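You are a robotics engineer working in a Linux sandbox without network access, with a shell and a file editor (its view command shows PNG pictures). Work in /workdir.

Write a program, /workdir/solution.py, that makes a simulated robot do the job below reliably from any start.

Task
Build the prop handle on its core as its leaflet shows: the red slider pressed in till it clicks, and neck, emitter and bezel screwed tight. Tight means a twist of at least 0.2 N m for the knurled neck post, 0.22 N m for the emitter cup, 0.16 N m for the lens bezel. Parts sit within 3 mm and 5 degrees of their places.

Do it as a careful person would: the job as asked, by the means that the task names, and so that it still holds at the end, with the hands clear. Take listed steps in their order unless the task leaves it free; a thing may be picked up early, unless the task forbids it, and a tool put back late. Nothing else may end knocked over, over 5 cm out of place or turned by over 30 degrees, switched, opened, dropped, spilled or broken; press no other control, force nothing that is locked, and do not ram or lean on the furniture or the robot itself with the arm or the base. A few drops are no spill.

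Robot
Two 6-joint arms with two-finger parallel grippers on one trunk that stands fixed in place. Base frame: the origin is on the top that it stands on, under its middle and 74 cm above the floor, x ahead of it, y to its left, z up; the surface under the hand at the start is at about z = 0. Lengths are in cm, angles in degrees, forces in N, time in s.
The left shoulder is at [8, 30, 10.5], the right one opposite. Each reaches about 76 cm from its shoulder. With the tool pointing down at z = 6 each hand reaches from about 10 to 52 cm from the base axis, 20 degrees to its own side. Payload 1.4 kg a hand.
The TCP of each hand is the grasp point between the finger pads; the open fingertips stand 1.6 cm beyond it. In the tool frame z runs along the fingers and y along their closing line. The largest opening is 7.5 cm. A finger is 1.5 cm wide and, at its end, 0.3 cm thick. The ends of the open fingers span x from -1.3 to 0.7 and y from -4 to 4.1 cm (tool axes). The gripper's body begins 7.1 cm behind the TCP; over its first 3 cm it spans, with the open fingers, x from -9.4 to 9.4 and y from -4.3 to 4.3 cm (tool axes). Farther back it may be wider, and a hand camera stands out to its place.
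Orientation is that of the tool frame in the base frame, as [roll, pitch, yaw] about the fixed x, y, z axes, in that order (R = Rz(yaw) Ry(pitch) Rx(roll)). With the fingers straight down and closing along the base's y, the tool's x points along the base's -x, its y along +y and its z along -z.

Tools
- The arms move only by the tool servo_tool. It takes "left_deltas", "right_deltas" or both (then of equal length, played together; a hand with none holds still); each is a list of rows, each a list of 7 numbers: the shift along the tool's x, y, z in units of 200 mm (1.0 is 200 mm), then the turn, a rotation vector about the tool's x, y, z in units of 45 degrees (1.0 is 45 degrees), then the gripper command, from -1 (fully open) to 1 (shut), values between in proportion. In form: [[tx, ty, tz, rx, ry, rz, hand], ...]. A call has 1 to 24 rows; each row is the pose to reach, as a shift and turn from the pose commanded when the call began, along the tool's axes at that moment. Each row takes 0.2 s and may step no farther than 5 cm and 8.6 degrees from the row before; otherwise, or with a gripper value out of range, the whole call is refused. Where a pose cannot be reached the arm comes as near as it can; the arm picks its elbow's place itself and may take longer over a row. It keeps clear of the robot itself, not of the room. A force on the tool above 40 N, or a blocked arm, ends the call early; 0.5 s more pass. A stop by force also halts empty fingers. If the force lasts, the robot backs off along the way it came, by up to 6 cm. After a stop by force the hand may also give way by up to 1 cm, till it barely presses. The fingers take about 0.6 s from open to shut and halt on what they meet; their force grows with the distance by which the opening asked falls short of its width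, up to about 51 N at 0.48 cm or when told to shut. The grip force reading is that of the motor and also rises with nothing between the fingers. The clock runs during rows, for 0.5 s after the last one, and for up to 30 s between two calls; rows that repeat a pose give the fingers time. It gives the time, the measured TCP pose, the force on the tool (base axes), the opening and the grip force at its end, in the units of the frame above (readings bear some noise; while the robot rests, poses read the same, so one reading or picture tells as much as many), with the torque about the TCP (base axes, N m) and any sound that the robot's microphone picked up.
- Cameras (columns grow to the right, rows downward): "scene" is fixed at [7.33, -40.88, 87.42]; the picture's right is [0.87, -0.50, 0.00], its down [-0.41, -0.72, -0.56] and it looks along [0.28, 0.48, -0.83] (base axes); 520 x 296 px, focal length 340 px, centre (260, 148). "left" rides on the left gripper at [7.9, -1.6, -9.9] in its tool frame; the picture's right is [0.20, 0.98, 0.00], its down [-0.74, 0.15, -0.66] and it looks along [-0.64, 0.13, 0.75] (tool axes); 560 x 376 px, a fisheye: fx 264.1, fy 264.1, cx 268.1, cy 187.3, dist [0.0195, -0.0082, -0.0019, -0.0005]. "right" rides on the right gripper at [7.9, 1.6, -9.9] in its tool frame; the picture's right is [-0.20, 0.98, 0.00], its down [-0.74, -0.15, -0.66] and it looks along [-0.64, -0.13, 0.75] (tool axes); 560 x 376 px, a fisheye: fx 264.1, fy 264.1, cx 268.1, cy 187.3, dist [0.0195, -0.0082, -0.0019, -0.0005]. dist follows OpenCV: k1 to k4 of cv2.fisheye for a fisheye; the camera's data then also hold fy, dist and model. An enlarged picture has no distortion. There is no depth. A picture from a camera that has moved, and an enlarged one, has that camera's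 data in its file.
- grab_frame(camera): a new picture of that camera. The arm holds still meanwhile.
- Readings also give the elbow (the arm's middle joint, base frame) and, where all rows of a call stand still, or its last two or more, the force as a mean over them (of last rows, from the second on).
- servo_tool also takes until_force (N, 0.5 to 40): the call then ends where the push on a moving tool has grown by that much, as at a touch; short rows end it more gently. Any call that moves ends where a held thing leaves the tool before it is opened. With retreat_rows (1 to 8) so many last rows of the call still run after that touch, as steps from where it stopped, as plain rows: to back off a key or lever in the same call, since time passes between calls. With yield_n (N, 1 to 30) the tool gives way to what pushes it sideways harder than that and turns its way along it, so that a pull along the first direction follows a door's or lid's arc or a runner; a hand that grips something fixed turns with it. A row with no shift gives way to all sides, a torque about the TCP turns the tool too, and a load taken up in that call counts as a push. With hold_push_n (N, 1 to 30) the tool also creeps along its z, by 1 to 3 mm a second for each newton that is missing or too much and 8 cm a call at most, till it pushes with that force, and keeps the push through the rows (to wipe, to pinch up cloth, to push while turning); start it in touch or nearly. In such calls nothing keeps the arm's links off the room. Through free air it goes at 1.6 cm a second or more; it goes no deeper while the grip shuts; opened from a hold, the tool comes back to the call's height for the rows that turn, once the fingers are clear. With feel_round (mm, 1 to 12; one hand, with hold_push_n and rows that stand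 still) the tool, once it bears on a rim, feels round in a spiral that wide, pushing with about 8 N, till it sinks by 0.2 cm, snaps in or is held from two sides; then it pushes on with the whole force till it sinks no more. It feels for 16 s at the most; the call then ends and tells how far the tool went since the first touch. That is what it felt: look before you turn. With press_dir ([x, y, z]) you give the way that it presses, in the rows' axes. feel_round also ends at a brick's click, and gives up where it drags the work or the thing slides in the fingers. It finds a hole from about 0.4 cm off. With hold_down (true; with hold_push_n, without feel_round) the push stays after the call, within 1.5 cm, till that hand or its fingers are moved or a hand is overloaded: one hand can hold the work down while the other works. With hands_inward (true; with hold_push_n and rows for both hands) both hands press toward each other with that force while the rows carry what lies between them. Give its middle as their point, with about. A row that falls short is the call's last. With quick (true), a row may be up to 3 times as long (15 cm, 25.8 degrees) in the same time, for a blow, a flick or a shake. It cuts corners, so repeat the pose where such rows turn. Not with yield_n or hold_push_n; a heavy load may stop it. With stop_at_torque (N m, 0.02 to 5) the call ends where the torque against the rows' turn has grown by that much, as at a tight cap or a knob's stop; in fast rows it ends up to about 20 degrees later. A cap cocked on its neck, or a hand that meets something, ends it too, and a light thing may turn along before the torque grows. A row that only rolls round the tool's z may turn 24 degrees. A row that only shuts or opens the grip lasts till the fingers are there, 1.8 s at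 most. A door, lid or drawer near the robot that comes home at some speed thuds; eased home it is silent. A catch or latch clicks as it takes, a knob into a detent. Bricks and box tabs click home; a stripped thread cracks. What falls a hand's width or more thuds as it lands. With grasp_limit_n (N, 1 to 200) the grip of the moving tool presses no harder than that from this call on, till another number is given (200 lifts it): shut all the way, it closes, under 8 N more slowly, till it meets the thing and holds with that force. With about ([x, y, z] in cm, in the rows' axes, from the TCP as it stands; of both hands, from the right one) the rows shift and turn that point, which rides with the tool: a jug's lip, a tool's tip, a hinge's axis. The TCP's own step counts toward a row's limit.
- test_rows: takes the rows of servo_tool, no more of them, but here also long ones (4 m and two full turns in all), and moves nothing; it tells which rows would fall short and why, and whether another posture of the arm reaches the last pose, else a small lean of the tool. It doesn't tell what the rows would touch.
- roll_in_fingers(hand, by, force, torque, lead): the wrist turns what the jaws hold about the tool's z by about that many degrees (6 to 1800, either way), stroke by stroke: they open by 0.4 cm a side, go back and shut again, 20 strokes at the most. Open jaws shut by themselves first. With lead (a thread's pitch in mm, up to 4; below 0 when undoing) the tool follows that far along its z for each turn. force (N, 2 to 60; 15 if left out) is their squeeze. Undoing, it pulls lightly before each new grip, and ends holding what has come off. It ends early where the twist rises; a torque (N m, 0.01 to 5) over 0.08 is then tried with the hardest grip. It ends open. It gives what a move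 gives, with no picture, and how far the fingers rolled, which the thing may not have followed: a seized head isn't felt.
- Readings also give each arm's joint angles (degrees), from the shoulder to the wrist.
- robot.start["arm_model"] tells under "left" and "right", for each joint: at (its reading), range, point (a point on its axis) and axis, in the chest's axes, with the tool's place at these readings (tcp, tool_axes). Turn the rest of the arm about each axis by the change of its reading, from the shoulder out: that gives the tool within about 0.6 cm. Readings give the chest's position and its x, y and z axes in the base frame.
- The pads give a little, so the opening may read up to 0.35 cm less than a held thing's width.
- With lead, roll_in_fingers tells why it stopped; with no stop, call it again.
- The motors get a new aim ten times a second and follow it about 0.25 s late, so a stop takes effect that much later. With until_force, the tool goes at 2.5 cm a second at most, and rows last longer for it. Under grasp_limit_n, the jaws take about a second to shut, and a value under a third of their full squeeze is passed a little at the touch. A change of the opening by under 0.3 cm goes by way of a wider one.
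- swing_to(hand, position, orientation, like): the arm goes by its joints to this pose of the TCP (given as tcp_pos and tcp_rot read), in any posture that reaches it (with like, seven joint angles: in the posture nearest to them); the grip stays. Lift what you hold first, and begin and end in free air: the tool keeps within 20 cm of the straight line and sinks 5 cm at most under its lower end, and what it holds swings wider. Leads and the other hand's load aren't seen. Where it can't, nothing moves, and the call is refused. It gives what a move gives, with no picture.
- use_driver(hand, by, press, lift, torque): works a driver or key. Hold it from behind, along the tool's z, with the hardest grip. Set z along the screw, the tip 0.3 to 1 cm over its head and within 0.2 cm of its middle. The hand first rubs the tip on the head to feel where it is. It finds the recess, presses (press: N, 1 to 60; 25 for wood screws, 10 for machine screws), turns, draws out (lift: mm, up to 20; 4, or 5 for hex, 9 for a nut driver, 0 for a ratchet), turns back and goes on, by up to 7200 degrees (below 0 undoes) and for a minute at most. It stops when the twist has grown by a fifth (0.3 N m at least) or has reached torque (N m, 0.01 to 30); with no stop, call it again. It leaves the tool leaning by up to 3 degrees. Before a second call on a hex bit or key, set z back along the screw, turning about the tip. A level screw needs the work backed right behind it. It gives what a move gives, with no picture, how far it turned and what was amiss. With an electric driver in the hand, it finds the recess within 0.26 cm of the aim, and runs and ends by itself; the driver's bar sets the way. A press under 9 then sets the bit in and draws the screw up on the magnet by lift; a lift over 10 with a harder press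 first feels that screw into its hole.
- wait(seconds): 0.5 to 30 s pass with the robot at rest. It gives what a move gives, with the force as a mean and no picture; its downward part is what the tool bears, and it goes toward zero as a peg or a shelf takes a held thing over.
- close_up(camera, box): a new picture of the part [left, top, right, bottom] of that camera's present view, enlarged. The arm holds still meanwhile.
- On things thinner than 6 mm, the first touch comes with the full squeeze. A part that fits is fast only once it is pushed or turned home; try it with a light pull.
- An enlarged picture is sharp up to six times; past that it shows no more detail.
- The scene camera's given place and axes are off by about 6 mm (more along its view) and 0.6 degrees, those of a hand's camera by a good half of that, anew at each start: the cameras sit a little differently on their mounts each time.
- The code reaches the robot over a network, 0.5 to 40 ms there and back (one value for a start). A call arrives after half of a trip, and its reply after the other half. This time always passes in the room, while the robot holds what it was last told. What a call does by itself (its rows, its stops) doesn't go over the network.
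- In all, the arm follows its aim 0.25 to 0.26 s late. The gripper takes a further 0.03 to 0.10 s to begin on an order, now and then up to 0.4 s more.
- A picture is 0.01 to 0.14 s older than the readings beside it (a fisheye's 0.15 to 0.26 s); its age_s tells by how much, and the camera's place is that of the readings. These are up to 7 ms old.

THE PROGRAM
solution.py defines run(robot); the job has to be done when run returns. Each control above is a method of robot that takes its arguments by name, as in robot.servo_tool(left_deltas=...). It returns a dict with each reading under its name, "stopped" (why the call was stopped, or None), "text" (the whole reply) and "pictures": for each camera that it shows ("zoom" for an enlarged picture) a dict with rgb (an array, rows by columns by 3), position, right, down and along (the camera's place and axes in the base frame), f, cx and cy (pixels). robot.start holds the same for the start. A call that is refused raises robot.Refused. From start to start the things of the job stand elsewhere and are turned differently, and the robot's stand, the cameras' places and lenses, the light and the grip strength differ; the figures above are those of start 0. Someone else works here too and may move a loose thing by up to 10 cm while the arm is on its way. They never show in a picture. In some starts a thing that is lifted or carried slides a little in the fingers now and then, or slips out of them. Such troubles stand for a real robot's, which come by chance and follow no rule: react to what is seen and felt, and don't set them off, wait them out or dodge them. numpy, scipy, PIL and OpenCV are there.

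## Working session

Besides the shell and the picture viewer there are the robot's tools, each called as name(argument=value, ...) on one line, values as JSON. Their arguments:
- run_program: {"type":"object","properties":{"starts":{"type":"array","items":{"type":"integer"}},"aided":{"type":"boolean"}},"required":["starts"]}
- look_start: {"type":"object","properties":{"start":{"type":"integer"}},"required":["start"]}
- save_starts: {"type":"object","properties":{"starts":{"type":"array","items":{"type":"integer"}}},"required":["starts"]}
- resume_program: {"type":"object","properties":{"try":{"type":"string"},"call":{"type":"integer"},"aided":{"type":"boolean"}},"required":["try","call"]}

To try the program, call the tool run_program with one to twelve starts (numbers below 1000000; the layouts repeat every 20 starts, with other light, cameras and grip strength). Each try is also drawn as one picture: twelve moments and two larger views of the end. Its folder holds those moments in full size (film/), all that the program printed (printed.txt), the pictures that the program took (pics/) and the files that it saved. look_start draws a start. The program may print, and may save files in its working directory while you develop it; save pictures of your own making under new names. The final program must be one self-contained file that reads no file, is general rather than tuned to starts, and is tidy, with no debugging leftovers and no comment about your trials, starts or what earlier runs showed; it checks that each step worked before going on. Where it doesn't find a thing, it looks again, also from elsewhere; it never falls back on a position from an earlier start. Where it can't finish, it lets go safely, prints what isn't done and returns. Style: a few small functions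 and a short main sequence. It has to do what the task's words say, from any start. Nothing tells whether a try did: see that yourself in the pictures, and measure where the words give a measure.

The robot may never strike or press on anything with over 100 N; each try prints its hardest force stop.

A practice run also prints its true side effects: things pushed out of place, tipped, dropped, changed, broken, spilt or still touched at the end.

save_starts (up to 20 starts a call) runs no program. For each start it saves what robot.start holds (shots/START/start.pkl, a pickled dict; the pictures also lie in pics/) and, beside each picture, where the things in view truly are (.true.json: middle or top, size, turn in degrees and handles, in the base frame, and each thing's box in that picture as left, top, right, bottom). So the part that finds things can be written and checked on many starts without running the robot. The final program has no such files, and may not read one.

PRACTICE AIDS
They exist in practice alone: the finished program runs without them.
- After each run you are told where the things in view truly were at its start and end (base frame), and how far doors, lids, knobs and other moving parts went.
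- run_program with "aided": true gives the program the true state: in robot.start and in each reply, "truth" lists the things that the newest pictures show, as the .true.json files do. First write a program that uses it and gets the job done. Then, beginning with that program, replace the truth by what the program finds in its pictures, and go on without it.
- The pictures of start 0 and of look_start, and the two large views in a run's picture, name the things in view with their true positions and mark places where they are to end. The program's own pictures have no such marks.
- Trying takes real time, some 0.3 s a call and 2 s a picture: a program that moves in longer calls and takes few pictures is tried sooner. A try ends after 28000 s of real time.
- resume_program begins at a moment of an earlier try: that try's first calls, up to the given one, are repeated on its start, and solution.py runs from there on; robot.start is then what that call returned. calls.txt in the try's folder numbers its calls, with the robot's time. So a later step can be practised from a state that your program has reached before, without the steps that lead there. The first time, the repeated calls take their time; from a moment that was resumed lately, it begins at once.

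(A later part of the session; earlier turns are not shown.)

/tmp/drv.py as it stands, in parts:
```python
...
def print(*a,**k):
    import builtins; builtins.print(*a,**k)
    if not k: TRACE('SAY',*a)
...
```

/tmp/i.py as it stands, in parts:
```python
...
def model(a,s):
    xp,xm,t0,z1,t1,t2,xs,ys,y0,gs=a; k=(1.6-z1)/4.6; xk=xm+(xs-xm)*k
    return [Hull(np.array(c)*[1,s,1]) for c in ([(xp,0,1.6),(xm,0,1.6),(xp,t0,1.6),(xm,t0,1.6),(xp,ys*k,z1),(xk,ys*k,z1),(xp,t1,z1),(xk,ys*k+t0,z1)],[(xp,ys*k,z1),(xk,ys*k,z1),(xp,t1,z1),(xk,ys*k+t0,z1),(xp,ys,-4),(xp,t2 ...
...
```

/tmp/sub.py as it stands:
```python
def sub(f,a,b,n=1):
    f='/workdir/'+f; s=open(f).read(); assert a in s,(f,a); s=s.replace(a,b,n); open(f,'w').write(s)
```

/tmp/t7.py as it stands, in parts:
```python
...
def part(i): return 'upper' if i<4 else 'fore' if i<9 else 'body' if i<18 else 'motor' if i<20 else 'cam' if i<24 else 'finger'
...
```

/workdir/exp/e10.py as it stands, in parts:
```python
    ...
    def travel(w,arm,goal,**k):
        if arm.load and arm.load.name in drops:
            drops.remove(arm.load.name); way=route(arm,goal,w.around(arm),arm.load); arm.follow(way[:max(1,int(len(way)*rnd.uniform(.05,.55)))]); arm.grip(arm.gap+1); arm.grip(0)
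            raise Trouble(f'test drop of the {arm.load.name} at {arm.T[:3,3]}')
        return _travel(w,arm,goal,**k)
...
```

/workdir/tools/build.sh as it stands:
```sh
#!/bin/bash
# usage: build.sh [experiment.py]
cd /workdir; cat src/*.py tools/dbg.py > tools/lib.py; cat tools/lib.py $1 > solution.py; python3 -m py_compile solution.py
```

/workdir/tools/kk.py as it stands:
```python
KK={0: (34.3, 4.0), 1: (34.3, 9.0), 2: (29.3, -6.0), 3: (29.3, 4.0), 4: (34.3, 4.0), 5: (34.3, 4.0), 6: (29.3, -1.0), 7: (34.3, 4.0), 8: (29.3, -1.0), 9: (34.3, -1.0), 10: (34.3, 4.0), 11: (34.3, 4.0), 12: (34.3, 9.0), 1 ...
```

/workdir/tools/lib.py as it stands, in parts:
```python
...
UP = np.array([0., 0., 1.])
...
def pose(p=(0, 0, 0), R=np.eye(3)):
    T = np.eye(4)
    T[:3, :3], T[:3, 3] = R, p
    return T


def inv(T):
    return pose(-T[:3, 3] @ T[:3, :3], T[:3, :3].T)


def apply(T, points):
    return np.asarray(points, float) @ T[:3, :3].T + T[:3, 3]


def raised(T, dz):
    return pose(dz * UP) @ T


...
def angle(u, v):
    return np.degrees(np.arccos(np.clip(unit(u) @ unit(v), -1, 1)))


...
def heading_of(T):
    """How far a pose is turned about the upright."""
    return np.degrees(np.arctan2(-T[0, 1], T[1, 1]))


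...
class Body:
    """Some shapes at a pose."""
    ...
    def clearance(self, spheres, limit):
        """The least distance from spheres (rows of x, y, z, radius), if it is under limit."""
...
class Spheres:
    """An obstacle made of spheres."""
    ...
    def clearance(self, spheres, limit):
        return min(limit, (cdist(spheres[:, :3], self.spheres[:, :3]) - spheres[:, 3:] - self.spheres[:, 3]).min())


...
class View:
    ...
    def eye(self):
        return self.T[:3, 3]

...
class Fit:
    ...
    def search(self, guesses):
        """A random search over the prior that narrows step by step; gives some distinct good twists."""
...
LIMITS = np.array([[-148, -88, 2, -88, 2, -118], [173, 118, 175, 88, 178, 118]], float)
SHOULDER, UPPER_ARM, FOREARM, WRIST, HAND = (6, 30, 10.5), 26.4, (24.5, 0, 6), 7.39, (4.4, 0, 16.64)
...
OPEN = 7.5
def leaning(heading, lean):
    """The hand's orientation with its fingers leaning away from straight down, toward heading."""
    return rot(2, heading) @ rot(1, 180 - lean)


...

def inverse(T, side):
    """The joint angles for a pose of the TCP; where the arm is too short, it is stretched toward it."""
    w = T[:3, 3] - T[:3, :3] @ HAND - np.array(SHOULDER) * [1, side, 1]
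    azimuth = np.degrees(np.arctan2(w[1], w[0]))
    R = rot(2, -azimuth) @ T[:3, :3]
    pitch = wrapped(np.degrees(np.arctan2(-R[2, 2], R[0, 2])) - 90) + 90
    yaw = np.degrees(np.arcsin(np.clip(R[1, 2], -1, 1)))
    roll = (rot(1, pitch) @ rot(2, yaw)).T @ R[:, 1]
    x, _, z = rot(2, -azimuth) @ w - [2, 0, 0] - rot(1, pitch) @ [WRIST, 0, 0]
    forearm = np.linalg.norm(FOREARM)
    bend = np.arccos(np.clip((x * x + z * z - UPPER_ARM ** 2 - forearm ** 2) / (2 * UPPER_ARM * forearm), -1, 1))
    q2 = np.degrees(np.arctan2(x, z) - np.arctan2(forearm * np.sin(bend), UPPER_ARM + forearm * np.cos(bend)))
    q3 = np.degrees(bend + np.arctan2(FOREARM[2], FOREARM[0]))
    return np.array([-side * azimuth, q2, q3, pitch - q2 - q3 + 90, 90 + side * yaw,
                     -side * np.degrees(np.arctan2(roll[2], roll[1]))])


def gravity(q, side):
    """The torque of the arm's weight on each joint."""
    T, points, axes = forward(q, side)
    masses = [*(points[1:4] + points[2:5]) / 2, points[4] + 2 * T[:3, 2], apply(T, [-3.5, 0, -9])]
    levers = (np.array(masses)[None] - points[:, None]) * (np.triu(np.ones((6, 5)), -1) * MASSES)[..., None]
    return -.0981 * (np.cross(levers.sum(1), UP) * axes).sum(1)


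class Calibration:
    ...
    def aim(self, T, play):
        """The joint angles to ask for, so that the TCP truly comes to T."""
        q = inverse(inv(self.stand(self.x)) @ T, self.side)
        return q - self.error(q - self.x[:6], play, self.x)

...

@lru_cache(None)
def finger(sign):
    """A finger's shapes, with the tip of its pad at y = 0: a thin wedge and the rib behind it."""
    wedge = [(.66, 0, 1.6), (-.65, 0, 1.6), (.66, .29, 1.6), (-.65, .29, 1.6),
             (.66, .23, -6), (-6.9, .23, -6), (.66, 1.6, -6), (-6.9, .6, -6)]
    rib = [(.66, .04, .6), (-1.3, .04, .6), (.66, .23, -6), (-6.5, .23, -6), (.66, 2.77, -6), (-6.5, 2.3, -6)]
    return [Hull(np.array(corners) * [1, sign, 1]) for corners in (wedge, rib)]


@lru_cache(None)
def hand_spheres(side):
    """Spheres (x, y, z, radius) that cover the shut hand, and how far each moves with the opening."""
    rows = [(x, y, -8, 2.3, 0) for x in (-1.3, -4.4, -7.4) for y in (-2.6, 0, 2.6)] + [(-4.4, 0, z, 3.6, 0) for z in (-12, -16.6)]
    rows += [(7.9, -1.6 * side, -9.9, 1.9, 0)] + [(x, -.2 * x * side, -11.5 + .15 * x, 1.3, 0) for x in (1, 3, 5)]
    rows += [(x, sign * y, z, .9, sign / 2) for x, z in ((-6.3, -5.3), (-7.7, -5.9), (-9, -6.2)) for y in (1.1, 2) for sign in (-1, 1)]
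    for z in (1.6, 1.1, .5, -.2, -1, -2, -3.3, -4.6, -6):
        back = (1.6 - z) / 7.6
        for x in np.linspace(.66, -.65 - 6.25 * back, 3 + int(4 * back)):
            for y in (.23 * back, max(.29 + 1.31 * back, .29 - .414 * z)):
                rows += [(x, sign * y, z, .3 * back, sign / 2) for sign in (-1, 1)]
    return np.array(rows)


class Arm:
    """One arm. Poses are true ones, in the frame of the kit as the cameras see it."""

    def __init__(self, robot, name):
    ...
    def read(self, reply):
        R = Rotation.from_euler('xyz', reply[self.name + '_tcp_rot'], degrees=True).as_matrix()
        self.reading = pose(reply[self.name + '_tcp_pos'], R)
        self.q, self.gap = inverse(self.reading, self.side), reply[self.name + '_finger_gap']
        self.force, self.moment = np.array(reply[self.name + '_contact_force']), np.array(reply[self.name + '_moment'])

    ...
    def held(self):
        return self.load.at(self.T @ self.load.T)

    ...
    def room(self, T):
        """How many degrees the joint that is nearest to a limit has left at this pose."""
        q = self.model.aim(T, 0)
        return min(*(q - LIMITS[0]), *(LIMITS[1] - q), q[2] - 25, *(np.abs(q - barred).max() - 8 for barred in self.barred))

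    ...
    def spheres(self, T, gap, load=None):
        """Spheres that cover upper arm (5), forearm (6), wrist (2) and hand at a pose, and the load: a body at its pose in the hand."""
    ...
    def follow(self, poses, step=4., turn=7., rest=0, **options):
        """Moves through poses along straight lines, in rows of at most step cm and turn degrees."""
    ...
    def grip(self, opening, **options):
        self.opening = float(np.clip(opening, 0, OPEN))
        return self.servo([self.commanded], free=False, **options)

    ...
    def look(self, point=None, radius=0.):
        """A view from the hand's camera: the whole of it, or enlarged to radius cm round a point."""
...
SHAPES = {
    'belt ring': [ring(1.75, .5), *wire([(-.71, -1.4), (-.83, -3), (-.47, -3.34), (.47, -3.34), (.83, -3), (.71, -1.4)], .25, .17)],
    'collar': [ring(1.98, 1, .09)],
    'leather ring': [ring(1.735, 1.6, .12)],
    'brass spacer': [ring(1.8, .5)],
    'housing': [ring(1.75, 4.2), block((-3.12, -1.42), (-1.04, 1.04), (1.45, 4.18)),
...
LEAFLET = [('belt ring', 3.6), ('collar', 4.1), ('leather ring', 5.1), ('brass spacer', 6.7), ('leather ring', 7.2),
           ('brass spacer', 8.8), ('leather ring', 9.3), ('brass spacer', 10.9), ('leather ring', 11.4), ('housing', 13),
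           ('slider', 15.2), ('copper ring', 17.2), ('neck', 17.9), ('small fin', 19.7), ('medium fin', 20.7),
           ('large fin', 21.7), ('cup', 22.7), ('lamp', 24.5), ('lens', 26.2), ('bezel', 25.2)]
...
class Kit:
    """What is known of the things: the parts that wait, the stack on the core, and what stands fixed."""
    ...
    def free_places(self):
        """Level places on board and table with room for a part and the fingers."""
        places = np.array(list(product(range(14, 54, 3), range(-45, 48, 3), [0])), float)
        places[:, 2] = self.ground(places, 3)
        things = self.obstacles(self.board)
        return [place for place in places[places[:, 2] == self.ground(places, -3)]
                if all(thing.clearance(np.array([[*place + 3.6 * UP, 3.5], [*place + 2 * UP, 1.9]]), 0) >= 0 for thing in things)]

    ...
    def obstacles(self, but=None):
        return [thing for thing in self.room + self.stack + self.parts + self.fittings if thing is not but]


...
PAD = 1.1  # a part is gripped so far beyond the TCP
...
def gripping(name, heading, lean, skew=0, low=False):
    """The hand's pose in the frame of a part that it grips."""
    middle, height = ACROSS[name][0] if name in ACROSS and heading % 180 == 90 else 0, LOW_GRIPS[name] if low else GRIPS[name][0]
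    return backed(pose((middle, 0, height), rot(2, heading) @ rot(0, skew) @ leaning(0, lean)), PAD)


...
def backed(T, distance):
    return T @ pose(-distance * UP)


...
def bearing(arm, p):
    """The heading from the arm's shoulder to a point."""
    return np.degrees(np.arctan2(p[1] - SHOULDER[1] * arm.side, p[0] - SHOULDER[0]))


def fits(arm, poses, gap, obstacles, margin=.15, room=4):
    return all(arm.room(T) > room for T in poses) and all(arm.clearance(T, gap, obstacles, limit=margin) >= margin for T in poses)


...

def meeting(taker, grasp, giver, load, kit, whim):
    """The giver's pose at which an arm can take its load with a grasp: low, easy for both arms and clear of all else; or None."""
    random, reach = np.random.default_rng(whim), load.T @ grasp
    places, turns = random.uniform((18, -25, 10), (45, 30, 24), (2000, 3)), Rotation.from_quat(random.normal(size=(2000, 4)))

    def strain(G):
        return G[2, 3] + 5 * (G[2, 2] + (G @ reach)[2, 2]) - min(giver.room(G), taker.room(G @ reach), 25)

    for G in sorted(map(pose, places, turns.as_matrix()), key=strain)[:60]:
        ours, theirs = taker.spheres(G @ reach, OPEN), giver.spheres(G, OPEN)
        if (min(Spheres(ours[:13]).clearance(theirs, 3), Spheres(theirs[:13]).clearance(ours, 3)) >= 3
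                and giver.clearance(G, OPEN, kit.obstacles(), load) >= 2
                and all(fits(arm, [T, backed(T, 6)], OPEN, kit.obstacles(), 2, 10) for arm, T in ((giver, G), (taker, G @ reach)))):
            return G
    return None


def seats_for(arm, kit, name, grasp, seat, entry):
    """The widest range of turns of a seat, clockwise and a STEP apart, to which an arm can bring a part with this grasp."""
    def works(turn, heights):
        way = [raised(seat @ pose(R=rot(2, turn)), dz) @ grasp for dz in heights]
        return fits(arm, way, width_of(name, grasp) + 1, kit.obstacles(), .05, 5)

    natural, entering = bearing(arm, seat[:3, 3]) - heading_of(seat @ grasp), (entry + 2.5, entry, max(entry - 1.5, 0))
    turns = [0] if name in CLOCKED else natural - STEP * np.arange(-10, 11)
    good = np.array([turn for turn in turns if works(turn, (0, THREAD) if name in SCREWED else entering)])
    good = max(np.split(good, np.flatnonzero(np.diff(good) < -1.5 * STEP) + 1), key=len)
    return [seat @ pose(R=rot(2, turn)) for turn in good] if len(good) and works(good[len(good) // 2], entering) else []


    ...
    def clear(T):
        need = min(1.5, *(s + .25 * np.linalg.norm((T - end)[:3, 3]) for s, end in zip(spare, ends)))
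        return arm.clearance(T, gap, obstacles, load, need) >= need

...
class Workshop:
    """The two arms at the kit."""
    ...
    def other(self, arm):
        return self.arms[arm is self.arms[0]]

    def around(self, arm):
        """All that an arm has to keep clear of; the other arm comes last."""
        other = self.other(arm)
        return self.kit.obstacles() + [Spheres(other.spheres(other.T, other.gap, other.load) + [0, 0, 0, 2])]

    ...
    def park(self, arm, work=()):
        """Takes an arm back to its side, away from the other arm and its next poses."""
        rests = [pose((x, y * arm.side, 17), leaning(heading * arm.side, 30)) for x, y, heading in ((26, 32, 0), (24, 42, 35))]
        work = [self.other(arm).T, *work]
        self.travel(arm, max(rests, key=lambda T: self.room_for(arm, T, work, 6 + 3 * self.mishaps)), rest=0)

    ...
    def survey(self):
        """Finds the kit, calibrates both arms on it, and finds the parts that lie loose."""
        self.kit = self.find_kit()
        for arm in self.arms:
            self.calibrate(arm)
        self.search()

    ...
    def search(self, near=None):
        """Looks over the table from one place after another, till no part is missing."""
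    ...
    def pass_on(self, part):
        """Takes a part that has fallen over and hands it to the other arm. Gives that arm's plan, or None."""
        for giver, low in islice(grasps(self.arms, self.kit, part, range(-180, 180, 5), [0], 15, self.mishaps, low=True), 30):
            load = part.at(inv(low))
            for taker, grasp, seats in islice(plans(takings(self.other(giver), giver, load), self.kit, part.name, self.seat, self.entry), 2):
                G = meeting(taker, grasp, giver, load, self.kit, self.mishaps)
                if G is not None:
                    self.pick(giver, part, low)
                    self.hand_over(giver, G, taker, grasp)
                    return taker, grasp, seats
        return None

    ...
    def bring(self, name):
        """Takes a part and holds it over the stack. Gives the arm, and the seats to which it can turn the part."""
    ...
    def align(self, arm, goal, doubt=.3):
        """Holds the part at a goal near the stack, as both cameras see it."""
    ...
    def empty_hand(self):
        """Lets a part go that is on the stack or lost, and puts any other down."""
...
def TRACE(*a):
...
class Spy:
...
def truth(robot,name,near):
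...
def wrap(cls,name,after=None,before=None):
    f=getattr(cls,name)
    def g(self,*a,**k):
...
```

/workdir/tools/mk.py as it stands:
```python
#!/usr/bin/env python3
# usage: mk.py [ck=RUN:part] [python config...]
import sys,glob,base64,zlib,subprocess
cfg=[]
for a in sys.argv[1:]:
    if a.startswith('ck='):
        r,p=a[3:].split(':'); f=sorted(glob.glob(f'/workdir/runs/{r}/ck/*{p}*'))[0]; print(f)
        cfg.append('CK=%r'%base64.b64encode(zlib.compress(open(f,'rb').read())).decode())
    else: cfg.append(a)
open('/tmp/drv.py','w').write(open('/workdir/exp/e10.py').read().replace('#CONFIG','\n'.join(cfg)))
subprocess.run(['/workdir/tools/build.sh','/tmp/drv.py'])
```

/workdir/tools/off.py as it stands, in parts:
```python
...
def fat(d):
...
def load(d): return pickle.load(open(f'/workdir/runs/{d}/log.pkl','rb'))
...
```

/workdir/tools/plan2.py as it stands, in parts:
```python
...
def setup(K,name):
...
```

```bash
cd /workdir; export OMP_NUM_THREADS=1 OPENBLAS_NUM_THREADS=1
cat > /tmp/h2.py <<'EOF'
import sys; sys.path.insert(0,'/workdir/tools'); A=sys.argv[1:]
from plan2 import *
def rm(T,s):
    q=inverse(T,s); return min((q-LIMITS[0]).min(),(LIMITS[1]-q).min(),q[2]-25)
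for K,n,h,l,th,tl in [(((34,4),'neck',0,-90,90,40),((34,4),'neck',0,-90,-90,40),((34,4),'neck',0,180,90,40),((34,4),'neck',0,-60,90,40)),(((34,4),'housing',90,-90,-18,40),((34,4),'housing',-90,-90,-18,40),((34,4),'slider',0,-90,0,40),((34,4),'slider',0,-90,180,40))][int(A[0])]:
    w=setup(K,n); taker,giver=w.arms
    g=gripping(n,h,l,0,True); gr=gripping(n,th,tl); reach=inv(g)@gr
    rng=np.random.default_rng(0); N=150000; ok=[]; nr=0
    for p,R in zip(rng.uniform((10,-30,5),(58,30,45),(N,3)),Rotation.random(N,rng).as_matrix()):
        G=pose(p,R)
        if rm(G,giver.side)<10 or rm(G@reach,taker.side)<10: continue
        nr+=1
        ours,theirs=taker.spheres(G@reach,OPEN),giver.spheres(G,OPEN)
        if min(Spheres(ours[:13]).clearance(theirs,3),Spheres(theirs[:13]).clearance(ours,3))<3: continue
        if all(fits(arm,[T,backed(T,6)],OPEN,w.kit.obstacles(),2,8) for arm,T in ((giver,G),(taker,G@reach))): ok.append([*p,angle(G[:3,2],-UP),angle((G@reach)[:3,2],-UP),min(rm(G,giver.side),rm(G@reach,taker.side)),*inverse(G,giver.side),*inverse(G@reach,taker.side)])
    ok=np.array(ok); print(n,h,l,th,tl,'angle',round(angle(reach[:3,2],UP)),nr,len(ok))
    if len(ok): print(np.percentile(ok,[0,10,50,90],axis=0).round()); print(ok[np.argsort(ok[:,2])[:4]].round(),flush=True)
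EOF
(timeout 500 python3 /tmp/h2.py 0 > /tmp/a0.txt 2>&1 &); timeout 500 python3 /tmp/h2.py 1 > /tmp/a1.txt 2>&1; sleep 8; cat /tmp/a0.txt /tmp/a1.txt
```

```text
neck 0 -90 90 40 angle 90 608 119
[[ 25. -29.  11.  23.  47.  10. -27. -61.  41. -53.  15.  52.   4. -56.  40. -72.  29. -36.]
 [ 31. -25.  18.  49.  83.  11. -16. -30.  54. -32.  30.  76.  26. -21.  75. -65.  61.  -1.]
 [ 41. -11.  34.  72. 109.  20.  13.   2.  94.  32.  61.  95.  48.  13. 105. -47.  98.  22.]
 [ 53.   6.  43. 101. 125.  29.  39.  29. 135.  59.  98. 107.  67.  39. 136. -11. 126.  46.]]
[[ 27. -18.  11.  23.  86.  22.   7. -24. 134.  55.  72.  92.  72.  23. 137. -66. 120.  70.]
 [ 35. -29.  11.  36.  89.  34. -23.   2. 118.  54.  55.  52.  70.  45.  98. -51. 128.  55.]
 [ 31. -26.  12.  33.  82.  29. -20. -11. 126.  59.  58.  66.  70.  31. 111. -43. 118.  62.]
 [ 35. -14.  14.  75.  86.  15.  -2.   7. 135.   8.  17.  76.  73.  21. 118. -40. 151.  22.]]
neck 0 -90 -90 40 angle 90 416 4
[[  22.   -9.   13.   22.   48.   15.   13.  -10.   81.   41.   37.   19.   71.  -34.  109.  -30.   99. -103.]
 [  22.   -9.   13.   27.   50.   15.   18.   -9.   86.   45.   43.   32.   71.  -29.  111.  -21.  101. -103.]
 [  23.   -7.   13.   44.   54.   19.   32.   -2.  107.   56.   57.   63.   76.  -13.  130.    5.  107.  -99.]
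 [  32.    3.   25.   52.   64.   24.   42.   13.  124.   61.   66.   74.   79.    5.  148.   45.  120.  -92.]]
[[  23.   -5.   13.   39.   54.   22.   32.  -10.  126.   41.   57.   64.   79.  -18.  145.    0.  106.  -96.]
 [  22.   -9.   13.   22.   68.   25.   31.   -8.  117.   63.   69.   62.   78.   -8.  150.  -30.   99.  -91.]
 [  35.   -9.   14.   53.   54.   15.   13.   17.   98.   56.   37.   19.   71.   11.  115.    9.  124. -103.]
 [  24.    7.   29.   49.   48.   17.   46.    4.   81.   56.   56.   77.   73.  -34.  109.   60.  108. -101.]]
neck 0 180 90 40 angle 140 112 0
neck 0 -60 90 40 angle 67 708 147
[[ 28. -30.   7.  22.  53.  10. -25. -37.  41. -63.  20.  52.  -4. -57.  41. -72.  32. -31.]
 [ 36. -26.  17.  38.  79.  12. -11. -26.  58. -28.  40.  72.  33.  -8.  56. -64.  75. -14.]
 [ 44. -13.  32.  62. 101.  21.  11.   2.  94.  35.  71.  94.  55.  23.  88. -39. 120.  12.]
 [ 53.   6.  42.  97. 121.  30.  39.  27. 126.  58. 114. 106.  67.  47. 125.   1. 150.  40.]]
[[ 32. -16.   7.  22.  53.  29.   7.   5. 117.  59.  68.  87.  66.  21. 105.   8. 120.  78.]
 [ 36. -26.   9.  33.  63.  16. -13. -13. 137.  34.  64. 102.  61.  37.  85.  -5.  99.  38.]
 [ 32. -26.  10.  26.  70.  38. -13. -16. 132.  48.  69.  80.  71.  33.  97. -17. 122.  55.]
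 [ 35. -29.  11.  36.  73.  33. -23.   2. 118.  54.  55.  52.  74.  49.  65.   6. 145.  57.]]
housing 90 -90 -18 40 angle 79 379 7
[[  19.   -9.    9.   41.   39.   12.   13.   -1.   85.  -67.   37.   19.  -23.  -36.   62.   21.   34. -106.]
 [  20.   -7.    9.   42.   41.   14.   23.    2.   86.  -50.   38.   31.   -1.  -24.   66.   27.   41. -101.]
 [  35.    1.   19.   54.   47.   21.   51.   15.  117.   14.   66.   81.   73.    4.  104.   43.   93.  -82.]
 [  44.   15.   27.   97.   54.   26.   59.   27.  127.   57.  142.   89.   88.   23.  143.   59.  129.  103.]]
[[  19.    9.    9.   44.   44.   21.   57.    5.  123.   14.   66.   81.  101.  -36.  154.   38.  129.  -82.]
 [  20.   -4.    9.   41.   39.   27.   34.    5.  122.   49.   50.   66.   79.  -16.  136.   21.   93.  -91.]
 [  35.   -9.   14.   53.   47.   12.   13.   17.   98.   56.   37.   19.   73.   18.  102.   31.  129. -106.]
 [  43.   25.   19.   90.   58.   26.   63.   43.   85.  -38.  130.   84.  -23.    4.  114.   43.   34.   92.]]
housing -90 -90 -18 40 angle 101 579 116
[[ 25. -28.  12.  33.  56.  10. -27. -61.  41. -55.  15.  60.   0. -58.  37. -70.  19. -49.]
 [ 29. -25.  23.  53.  85.  11. -15. -32.  61. -33.  30.  76.  25. -30.  75. -63.  50. -26.]
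 [ 39.  -9.  37.  73. 110.  20.  16.  -2.  96.  27.  56.  96.  47.   5. 109. -47.  85.   4.]
 [ 53.   8.  44. 106. 124.  29.  43.  26. 136.  57.  92. 107.  63.  35. 140. -15. 117.  25.]]
[[ 31. -26.  12.  33.  91.  28. -20. -11. 126.  59.  58.  66.  67.  33. 116. -60. 108.  44.]
 [ 38. -23.  14.  55.  56.  16. -18.   2. 124.  49.  35. 102.  50.  40.  61.  25.  72.  32.]
 [ 42. -18.  15.  67.  70.  15.  -7.   8. 126.  13.  28. 103.  51.  23.  94.  -6.  95.  18.]
 [ 37. -24.  16.  58. 102.  20. -19.  -7. 129.  30.  37.  66.  63.  34. 111. -68. 107.  13.]]
slider 0 -90 0 40 angle 130 812 183
[[  18.  -29.   11.   45.   62.   10.  -25.  -57.   41.  -66.   17.   36.   -6.  -66.   42.  -70.   17. -108.]
 [  27.  -21.   23.   57.   77.   13.   -8.  -33.   57.  -28.   25.   64.   16.  -44.   69.  -57.   28. -100.]
 [  40.   -5.   34.   76.   92.   21.   17.    6.   89.   23.   45.   87.   40.    0.  110.  -15.   52.  -70.]
 [  53.   10.   43.   96.  107.   31.   41.   33.  126.   53.   73.  104.   66.   32.  140.   18.  109.  -43.]]
[[ 23. -11.  11.  54.  78.  28.   9. -19. 147.  37.  37.  90.  63.  -8. 147. -37.  75. -19.]
 [ 28. -18.  14.  53.  88.  31.  -7.  -6. 128.  56.  37.  44.  71.  12. 137. -57.  97. -37.]
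 [ 51. -13.  15.  74.  69.  18.  -0.  33.  96.  13.  20.  87.  39.  26.  92.  -3.  62. -57.]
 [ 42. -18.  15.  67.  67.  15.  -7.   8. 126.  13.  28. 103.  41.  32.  75.  19.  42. -51.]]
slider 0 -90 180 40 angle 50 720 264
[[ 27. -29.  18.  56.  57.  10. -24. -57.  36. -70.  33.  33. -39. -63.  40. -69.  21.  41.]
 [ 34. -20.  26.  77.  77.  12.   2. -27.  62. -56.  58.  68.  -2. -32.  64. -57.  52.  66.]
 [ 46.  -2.  36.  94.  92.  20.  35.   6. 105. -24. 100.  90.  34.   3. 106. -19.  95.  87.]
 [ 55.  20.  43. 112. 112.  29.  61.  36. 135.  16. 140. 104.  58.  37. 136.  16. 134. 104.]]
[[ 55.  11.  18.  90.  81.  16.  38.  38. 100. -48.  98. 102.  12.   9. 128. -38.  83.  81.]
 [ 48. -20.  18.  70.  70.  16.   9.  -9. 140. -21.  95. 102.  42.  35.  84.  -9.  83.  97.]
 [ 52. -27.  18.  83.  73.  17. -14.  11. 133. -44.  52. 101.  53.  51.  53.   5. 116.  94.]
 [ 47. -29.  19.  78.  96.  12. -18.  -5. 135. -24.  50.  62.  60.  54.  78. -49. 126. 106.]]
```

```bash
cd /workdir; export OMP_NUM_THREADS=1 OPENBLAS_NUM_THREADS=1; cp tools/lib.py /tmp/libold.py; cat > /tmp/ed4.py <<'EOF'
import sys; sys.path.insert(0,'/tmp')
from sub import sub
F='/workdir/src/c_arm.py'
s=open(F).read()
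a=s.index('def inverse('); b=s.index('def gravity(')
s=s[:a]+'''def inverse(T, side):
    """The joint angles for one pose of the TCP or many; where the arm is too short, it is stretched toward it."""
    (wx, wy, wz), R = (T[..., :3, 3] - T[..., :3, :3] @ HAND - np.array(SHOULDER) * [1, side, 1]).T, T.T
    azimuth = np.arctan2(wy, wx)
    across = np.cos(azimuth) * R[:3, 1] - np.sin(azimuth) * R[:3, 0]
    pitch = (np.arctan2(-R[2, 2], np.cos(azimuth) * R[2, 0] + np.sin(azimuth) * R[2, 1]) + np.pi / 2) % (2 * np.pi) - np.pi / 2
    x, z, forearm = np.hypot(wx, wy) - 2 - WRIST * np.cos(pitch), wz + WRIST * np.sin(pitch), np.linalg.norm(FOREARM)
    bend = np.arccos(np.clip((x * x + z * z - UPPER_ARM ** 2 - forearm ** 2) / (2 * UPPER_ARM * forearm), -1, 1))
    q2 = np.arctan2(x, z) - np.arctan2(forearm * np.sin(bend), UPPER_ARM + forearm * np.cos(bend))
    q3 = bend + np.arctan2(FOREARM[2], FOREARM[0])
    return np.degrees([-side * azimuth, q2, q3, pitch - q2 - q3 + np.pi / 2, np.arccos(np.clip(-side * across[2], -1, 1)),
                       -side * np.arctan2(across[0], across[1])]).T


def leeway(q):
    """How many degrees the joint that is nearest to a limit has left; the elbow is to stay bent."""
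    return np.minimum(np.minimum(q - LIMITS[0], LIMITS[1] - q).min(-1), q[..., 2] - 25)


'''+s[b:]
open(F,'w').write(s)
sub('src/c_arm.py','''        """How many degrees the joint that is nearest to a limit has left at this pose."""
        q = self.model.aim(T, 0)
        return min(*(q - LIMITS[0]), *(LIMITS[1] - q), q[2] - 25, *(np.abs(q - barred).max() - 8 for barred in self.barred))''','''        """The joints' leeway at a pose."""
        q = self.model.aim(T, 0)
        return min([leeway(q)] + [np.abs(q - barred).max() - 8 for barred in self.barred])''')
F='/workdir/src/e_plan.py'
s=open(F).read()
a=s.index('def meeting('); b=s.index('def seats_for(')
s=s[:a]+'''@lru_cache(None)
def offerings(side, count=400000):
    """Random poses in front of the robot at which an arm can hold something out."""
    random, T = np.random.default_rng(0), np.tile(np.eye(4), (count, 1, 1))
    T[:, :3, :3] = Rotation.from_quat(random.normal(size=(count, 4))).as_matrix()
    T[:, :3, 3] = random.uniform((15, -30, 8), (55, 30, 28), (count, 3))
    return T[leeway(inverse(T, side)) > 12]


def meeting(taker, grasp, giver, load, kit, whim):
    """The giver's pose at which an arm can take its load with a grasp: easy for both arms and clear of all else; or None."""
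    Gs = offerings(giver.side)
    Hs = Gs @ load.T @ grasp
    room = np.minimum(leeway(inverse(Gs, giver.side)), leeway(inverse(Hs, taker.side)))
    strain = .3 * Gs[:, 2, 3] + 12 * np.maximum(Gs[:, 2, 2], Hs[:, 2, 2]) - .3 * room.clip(0, 25)
    strain += whim * np.random.default_rng(whim).random(len(Gs))
    for i in sorted(np.flatnonzero(room > 12), key=strain.__getitem__)[:150]:
        if fits(taker, [backed(Hs[i], 6), Hs[i]], OPEN, kit.obstacles(), 2, 8) and giver.clearance(Gs[i], OPEN, kit.obstacles(), load) >= 2:
            ours, theirs = taker.spheres(Hs[i], OPEN), giver.spheres(Gs[i], OPEN)
            apart = min(Spheres(ours[:13]).clearance(theirs, 3), Spheres(theirs[:13]).clearance(ours, 3))
            if apart >= 3 and fits(giver, [backed(Gs[i], 6)], OPEN, kit.obstacles(), 2, 8):
                return Gs[i]
    return None


'''+s[b:]
open(F,'w').write(s)
sub('src/f_job.py',"self.kit, part.name, self.seat, self.entry), 2):","self.kit, part.name, self.seat, self.entry), 6):")
EOF
python3 /tmp/ed4.py; tools/mk.py
cat > /tmp/t.py <<'EOF'
import sys; sys.path[:0]=['/workdir/tools','/tmp']
import lib,libold,numpy as np,time
from scipy.spatial.transform import Rotation
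rng=np.random.default_rng(0); Ts=np.array([lib.pose(p,R) for p,R in zip(rng.uniform(-40,60,(3000,3)),Rotation.random(3000,rng).as_matrix())])
for s in (1,-1):
    t=time.time(); a=np.array([libold.inverse(T,s) for T in Ts]); t1=time.time(); b=np.array([lib.inverse(T,s) for T in Ts]); t2=time.time(); c=lib.inverse(Ts,s)
    print(abs(a-b).max(),abs(a-c).max(),t1-t,t2-t1,time.time()-t2)
t=time.time(); print(len(lib.offerings(1)),time.time()-t)
EOF
python3 /tmp/t.py
(timeout 280 python3 tools/plan3.py 1 40 housing,slider,neck '[90]' > /tmp/p1.txt 2>&1 &) ; timeout 280 python3 tools/plan3.py 2 40 cup,lamp,lens,bezel,housing '[90,180]' > /tmp/p2.txt 2>&1; sleep 2; cat /tmp/p1.txt /tmp/p2.txt
```

```text
2.877698079828406e-13 2.877698079828406e-13 0.2207183837890625 0.1195077896118164 0.0012998580932617188
5.417888360170764e-13 5.417888360170764e-13 0.2394273281097412 0.13934659957885742 0.0012791156768798828
36777 0.8793573379516602
[34. -1.] slider 90 [17. 30.  0.] NONE (1 low grasps) 1 s
[34. -1.] neck 90 [ 45. -13.   1.] m0 r slant 10 roll -0 lean 80 at [ 44. -18.   9.] slants 48 46 room 32 45 lean 30 apart 0.49 3 s
[34.  9.] housing 90 [23. -5.  1.] m0 r slant 24 roll 14 lean 110 at [19.  4.  9.] slants 56 39 room 34 16 lean 40 apart 0.46 6 s
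[34.  4.] slider 90 [50. 16.  1.] m0 l slant 20 roll -0 lean 70 at [25. 11.  9.] slants 51 44 room 30 33 lean 40 apart 0.59 1 s
[34.  9.] housing 90 [51.  0.  1.] m0 r slant 33 roll 14 lean 120 at [42. 27. 13.] slants 56 67 room 27 16 lean 40 apart 0.70 5 s
[29.  4.] slider 90 [43.  6.  1.] m0 l slant 15 roll 0 lean 105 at [39. -3.  9.] slants 50 52 room 44 44 lean 40 apart 0.45 0 s
[29. -1.] housing 90 [ 30. -41.   1.] m0 r slant 15 roll -14 lean 85 at [18. -6.  9.] slants 37 40 room 36 19 lean 40 apart 0.90 2 s
[34.  4.] neck 104 [17. 24.  0.] m0 l slant 17 roll 17 lean 105 at [37. 28. 10.] slants 45 53 room 28 39 lean 40 apart 0.66 2 s
[34.  4.] neck 104 [ 44. -30.   1.] m0 r slant 16 roll -0 lean 120 at [17.  7. 10.] slants 59 58 room 38 30 lean 25 apart 0.46 4 s
[29.  4.] housing 90 [46. 29.  1.] m0 l slant 17 roll -14 lean 80 at [37. 28. 10.] slants 45 56 room 28 28 lean 40 apart 1.55 3 s
[34.  9.] housing 90 [37. 19.  1.] m0 l slant 37 roll 14 lean 125 at [27. -7. 12.] slants 68 62 room 39 27 lean 40 apart 1.65 3 s
[34.  4.] neck 90 [ 51. -33.   1.] m0 r slant 10 roll -0 lean 80 at [ 26. -10.   9.] slants 41 43 room 38 37 lean 30 apart 0.49 4 s
[29. -1.] neck 104 [20. 21.  1.] m0 l slant 16 roll 0 lean 120 at [31. 24.  9.] slants 60 59 room 28 53 lean 25 apart 0.46 3 s
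[29. -1.] neck 104 [ 39. -32.   1.] m0 r slant 14 roll -0 lean 90 at [ 47. -25.  11.] slants 55 63 room 33 38 lean 40 apart 0.59 2 s
[34.  4.] housing 90 [ 28. -37.   1.] m0 r slant 15 roll -14 lean 85 at [22.  2. 11.] slants 40 37 room 49 26 lean 40 apart 0.90 3 s
[34.  4.] neck 90 [41. 10.  1.] m0 direct r lean 55 slant 35 0 s
[34.  4.] neck 90 [ 44. -17.   1.] m0 r slant 10 roll -0 lean 80 at [ 26. -10.   9.] slants 41 43 room 38 37 lean 30 apart 0.49 4 s
[34.  9.] neck 90 [ 52. -24.   1.] m0 direct r lean 60 slant 35 0 s
[29. -1.] housing 90 [42. 10.  1.] m0 r slant 28 roll 14 lean 115 at [36. 21. 14.] slants 64 52 room 44 16 lean 40 apart 0.60 2 s
[34.  4.] housing 90 [28. 11.  1.] m0 direct r lean 55 slant 37 0 s
[34.  4.] slider 90 [ 26. -37.   1.] m0 r slant 15 roll -0 lean 75 at [ 44. -18.   9.] slants 48 51 room 32 49 lean 40 apart 0.64 1 s
[34. -1.] slider 90 [ 24. -21.   1.] m0 r slant 15 roll -0 lean 75 at [ 44. -18.   9.] slants 48 51 room 32 49 lean 40 apart 0.64 1 s
[29. -6.] neck 104 [43. 11.  1.] m0 l slant 14 roll -0 lean 90 at [21. -1. 19.] slants 48 43 room 32 40 lean 40 apart 0.59 2 s
[34.  4.] slider 90 [39. -3.  1.] NONE (4 low grasps) 1 s
[34.  9.] slider 90 [16. -0.  0.] m0 l slant 15 roll -0 lean 105 at [18. -1. 10.] slants 51 51 room 35 41 lean 40 apart 0.45 1 s
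[34.  4.] neck 90 [43. -1.  1.] m0 direct l lean 55 slant 39 0 s
[34.  9.] neck 90 [23. 30.  1.] m0 direct l lean 55 slant 39 0 s
[29. -1.] neck 104 [ 19. -15.   1.] m0 r slant 16 roll -0 lean 120 at [39. 16.  8.] slants 65 52 room 30 37 lean 25 apart 0.46 4 s
[34.  9.] neck 104 [51. 10.  1.] m0 l slant 17 roll -17 lean 105 at [50. 16. 14.] slants 60 50 room 22 33 lean 40 apart 0.66 1 s
[34.  4.] slider 90 [ 24. -12.   1.] m0 r slant 15 roll -0 lean 105 at [17. -5.  8.] slants 50 52 room 42 23 lean 40 apart 0.45 1 s
[34. -1.] housing 90 [ 27. -15.   1.] NONE (0 low grasps) 3 s
[34. -1.] housing 90 [31. 32.  1.] NONE (0 low grasps) 4 s
[34.  4.] neck 104 [23. 39.  1.] m0 direct l lean 60 slant 44 0 s
[29. -1.] housing 90 [36. 18.  1.] m0 l slant 15 roll -14 lean 85 at [31. 18. 10.] slants 54 54 room 26 74 lean 40 apart 1.72 2 s
[29. -1.] slider 90 [ 12. -10.   0.] m0 r slant 20 roll 0 lean 110 at [38. 14.  8.] slants 39 46 room 33 28 lean 25 apart 0.61 6 s
[34.  4.] neck 90 [ 16. -27.   0.] m0 r slant 25 roll -0 lean 115 at [ 27. -12.   9.] slants 46 70 room 29 24 lean 40 apart 1.21 the left arm finds no free way 21 s
[29. -6.] slider 90 [36. 19.  1.] NONE (0 low grasps) 1 s
[34.  4.] housing 90 [14. 36.  0.] m0 l slant 28 roll -14 lean 115 at [15.  5. 18.] slants 55 72 room 28 16 lean 55 apart 2.28 4 s
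[34.  4.] neck 90 [ 36. -43.   0.] m0 direct r lean 55 slant 35 0 s
[34.  4.] slider 90 [ 34. -33.   1.] m0 r slant 15 roll 0 lean 105 at [20. -6. 14.] slants 51 52 room 34 27 lean 40 apart 1.03 1 s
[34. -1.] lamp 90 [ 44. -39.   1.] m0 direct r lean 50 slant 40 0 s
[34.  4.] housing 180 [ 19. -41.   0.] m0 r slant 10 roll 0 lean 170 at [53. -4. 25.] slants 69 104 room 12 17 lean 40 apart 1.90 2 s
[34.  4.] bezel 90 [17. -9.  0.] m0 r slant 15 roll -0 lean 105 at [ 27. -12.   9.] slants 46 62 room 29 27 lean 40 apart 1.75 6 s
[34.  4.] housing 90 [51. 12.  1.] m0 l slant 17 roll 14 lean 80 at [ 21. -12.  13.] slants 39 32 room 26 33 lean 40 apart 0.71 the right arm finds no free way 14 s
[34.  9.] cup 90 [32. 34.  1.] m0 direct l lean 50 slant 40 0 s
[29. -1.] housing 90 [30. 10.  1.] m0 l slant 20 roll 14 lean 105 at [31. 24.  9.] slants 60 60 room 28 66 lean 40 apart 0.91 3 s
[34.  9.] lens 90 [46. 12.  1.] NONE (5 low grasps) 12 s
[34.  4.] lens 180 [46. -9.  1.] m0 r slant 15 roll -0 lean 165 at [22.  4. 13.] slants 60 74 room 15 14 lean 45 apart 1.35 6 s
[34.  4.] lens 180 [45. -4.  1.] m0 r slant 15 roll -0 lean 165 at [22.  4. 13.] slants 60 74 room 15 14 lean 45 apart 1.35 8 s
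[34.  9.] lamp 180 [ 20. -37.   0.] m0 r slant 15 roll 0 lean 165 at [43.  4. 17.] slants 71 67 room 45 25 lean 40 apart 1.16 1 s
[34.  4.] lens 180 [30. 30.  1.] m0 l slant 15 roll -0 lean 165 at [22. -1. 12.] slants 64 69 room 20 19 lean 50 apart 1.31 3 s
[29. -1.] lamp 180 [35. 15.  1.] m0 l slant 15 roll 0 lean 165 at [ 38. -15.  15.] slants 88 54 room 18 31 lean 40 apart 1.39 2 s
[34. -1.] lamp 90 [ 18. -32.   0.] m0 r slant 25 roll -0 lean 115 at [ 28. -25.  10.] slants 42 86 room 31 27 lean 40 apart 1.32 14 s
[29.  4.] cup 90 [36. -3.  1.] m0 l slant 26 roll -9 lean 115 at [ 35. -13.  11.] slants 82 49 room 41 28 lean 35 apart 0.53 4 s
[34.  4.] lamp 90 [ 34. -42.   0.] m0 direct r lean 60 slant 30 0 s
[34. 14.] lens 180 [13. 47.  0.] m0 l slant 15 roll 0 lean 165 at [ 26. -11.  11.] slants 84 56 room 25 31 lean 55 apart 1.28 17 s
[34.  4.] lamp 90 [ 27. -15.   1.] m0 direct l lean 55 slant 39 0 s
[34.  4.] bezel 90 [ 17. -28.   0.] m0 r slant 15 roll -0 lean 105 at [ 27. -12.   9.] slants 46 62 room 29 27 lean 40 apart 1.75 5 s
[34.  4.] lamp 90 [ 13. -28.   0.] NONE (0 low grasps) 3 s
[34.  9.] housing 180 [ 14. -29.   0.] m0 r slant 40 roll 0 lean 140 at [16.  5. 16.] slants 89 55 room 21 27 lean 35 apart 0.98 6 s
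[29. -6.] bezel 180 [21.  1.  1.] m0 l slant 20 roll -0 lean 160 at [ 42. -25.  16.] slants 93 64 room 35 25 lean 40 apart 2.05 13 s
[34.  9.] lens 90 [44. 28.  1.] NONE (5 low grasps) 11 s
[34.  4.] bezel 90 [51.  5.  1.] m0 l slant 30 roll -0 lean 120 at [ 38. -19.  13.] slants 79 62 room 20 26 lean 45 apart 0.71 4 s
[29. -1.] housing 90 [34. 11.  1.] NONE (0 low grasps) 3 s
[34.  4.] lens 180 [48. 11.  1.] m0 l slant 15 roll 0 lean 165 at [22. -1. 12.] slants 64 69 room 20 19 lean 50 apart 1.31 12 s
[29. -1.] lamp 90 [ 45. -37.   1.] m0 r slant 35 roll 0 lean 125 at [42.  7. 11.] slants 55 65 room 52 29 lean 40 apart 0.51 4 s
[34. -1.] cup 180 [ 40. -39.   1.] m0 r slant 15 roll -0 lean 165 at [53. -4. 25.] slants 69 101 room 12 23 lean 40 apart 1.63 2 s
[34. -1.] lens 180 [39. 25.  1.] m0 l slant 15 roll 0 lean 165 at [19. -0. 17.] slants 62 67 room 28 21 lean 50 apart 1.31 4 s
[34.  9.] housing 90 [41. 42.  1.] m0 l slant 24 roll -14 lean 110 at [20.  6. 15.] slants 56 60 room 14 28 lean 55 apart 2.19 6 s
[34.  4.] lamp 90 [ 28. -21.   1.] m0 direct r lean 55 slant 39 0 s
[34.  9.] housing 90 [32. 15.  1.] NONE (0 low grasps) 2 s
[34.  4.] housing 90 [ 47. -36.   1.] NONE (0 low grasps) 3 s
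[29.  4.] cup 180 [ 50. -45.   0.] m0 r slant 15 roll -0 lean 165 at [42. 24. 17.] slants 78 64 room 22 21 lean 40 apart 1.63 6 s
[34. -1.] bezel 180 [ 48. -24.   1.] m0 r slant 15 roll -0 lean 165 at [21.  3. 18.] slants 62 72 room 23 17 lean 50 apart 2.01 12 s
[34.  4.] lamp 180 [ 42. -42.   0.] m0 r slant 15 roll -0 lean 165 at [44. -1. 18.] slants 79 65 room 43 24 lean 40 apart 1.27 2 s
[34.  9.] lens 90 [31. 34.  1.] m0 direct l lean 55 slant 39 0 s
[34. -1.] lens 180 [19. -8.  0.] m0 r slant 15 roll 0 lean 165 at [40. -5. 16.] slants 87 55 room 26 28 lean 40 apart 1.05 6 s
[34.  4.] housing 180 [25. 11.  1.] m0 l slant 15 roll -0 lean 165 at [ 45. -11.  15.] slants 93 63 room 34 26 lean 40 apart 0.97 3 s
[34. -1.] lamp 90 [48. 31.  1.] m0 l slant 15 roll -0 lean 105 at [25. 11.  9.] slants 51 64 room 30 32 lean 40 apart 1.09 4 s
[34.  4.] lamp 90 [51. 38.  1.] m0 direct l lean 55 slant 39 0 s
```

```bash
cd /workdir; cat > exp/e11.py <<'EOF'

import re
START=int((re.findall(r'start(\d+)',os.getcwd()) or [-1])[-1])
NAMES={}; REPS=2
#CONFIG
def print(*a,**k):
    import builtins; builtins.print(*a,**k)
    if not k: TRACE('SAY',*a)
def run(robot):
    robot=Spy(robot); rnd=np.random.default_rng(abs(START)); T0=time.time()
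    wrap(Workshop,'hand_over',lambda w,r,b,dt,*a:TRACE('HANDED'),lambda w,giver,G,taker,g:TRACE('HANDOVER',giver.name,G[:3,3],round(angle(G[:3,2],-UP)),'taker heading',round(heading_of(g)),'lean',round(180-angle(g[:3,2],UP))))
    try:
        w=Workshop(robot); w.survey()
        for name in NAMES[START]:
            v=Kit(w.kit.board.p[:2]); TAG[0]=name
            for n,h in LEAFLET:
                seat=v.seat(n,h)
                if n==name: break
                v.stack.append(Body(n,SHAPES[n],seat[0]))
            w.seat,w.entry=seat
            for rep in range(REPS+1):
                w.lifted=w.caught=False; arm=None
                for a in w.arms: a.barred.clear()
                for w.mishaps in range(1 if rep else 0,7):
                    try:
                        if w.mishaps: w.empty_hand(); w.search(apply(w.worker.T,PAD*UP))
                        arm,seats=w.bring(name)
                        if rep and name in('housing','slider','neck'): w.align(arm,raised(seats[len(seats)//2],w.entry+1))
                        if rep:
                            w.other(arm).look(arm.held.middle,4); print('RESULT',name,rep,'ok after',w.mishaps,'pad',apply(inv(arm.load.T),PAD*UP),'true',truth(robot,name,arm.held.middle),'held',arm.held.middle,round(heading_of(arm.held.T)),round(time.time()-T0))
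                        break
                    except Trouble as t: print('Mishap',t); arm=None
                if arm is None: print('RESULT',name,rep,'FAILED'); w.empty_hand(); break
                w.park(w.other(arm)); places=[p for p in w.kit.free_places() if 18<p[0]<46 and -35<p[1]<40 and p[1]*arm.side>-8]
                for k in range(200):
                    p=places[rnd.integers(len(places))]; G=pose(p+(0,0,rnd.uniform(4,8)),leaning(bearing(arm,p)+rnd.uniform(-80,80),rnd.uniform(-30,5)))
                    if arm.room(G)>8 and arm.clearance(G,4,w.around(arm),arm.load)>1: break
                w.travel(arm,G); arm.load=None; arm.grip(arm.gap+1.5); arm.follow([raised(G,5)])
                if rep==REPS: w.mishaps=0; w.search(G[:3,3])
    except Exception:
        import traceback; print(traceback.format_exc()[-900:])
    robot.grab_frame(camera='scene'); TRACE('END',robot.last['time'],'cpu',round(time.process_time()),'wall',round(time.time()-T0))
EOF
sed -i "s#exp/e10.py').read()#exp/'+__import__('os').environ.get('DRV','e10')+'.py').read()#" tools/mk.py; DRV=e11 tools/mk.py "NAMES={2:['slider','neck'],7:['housing','lamp']}" REPS=3
```

```text
(no output)
```

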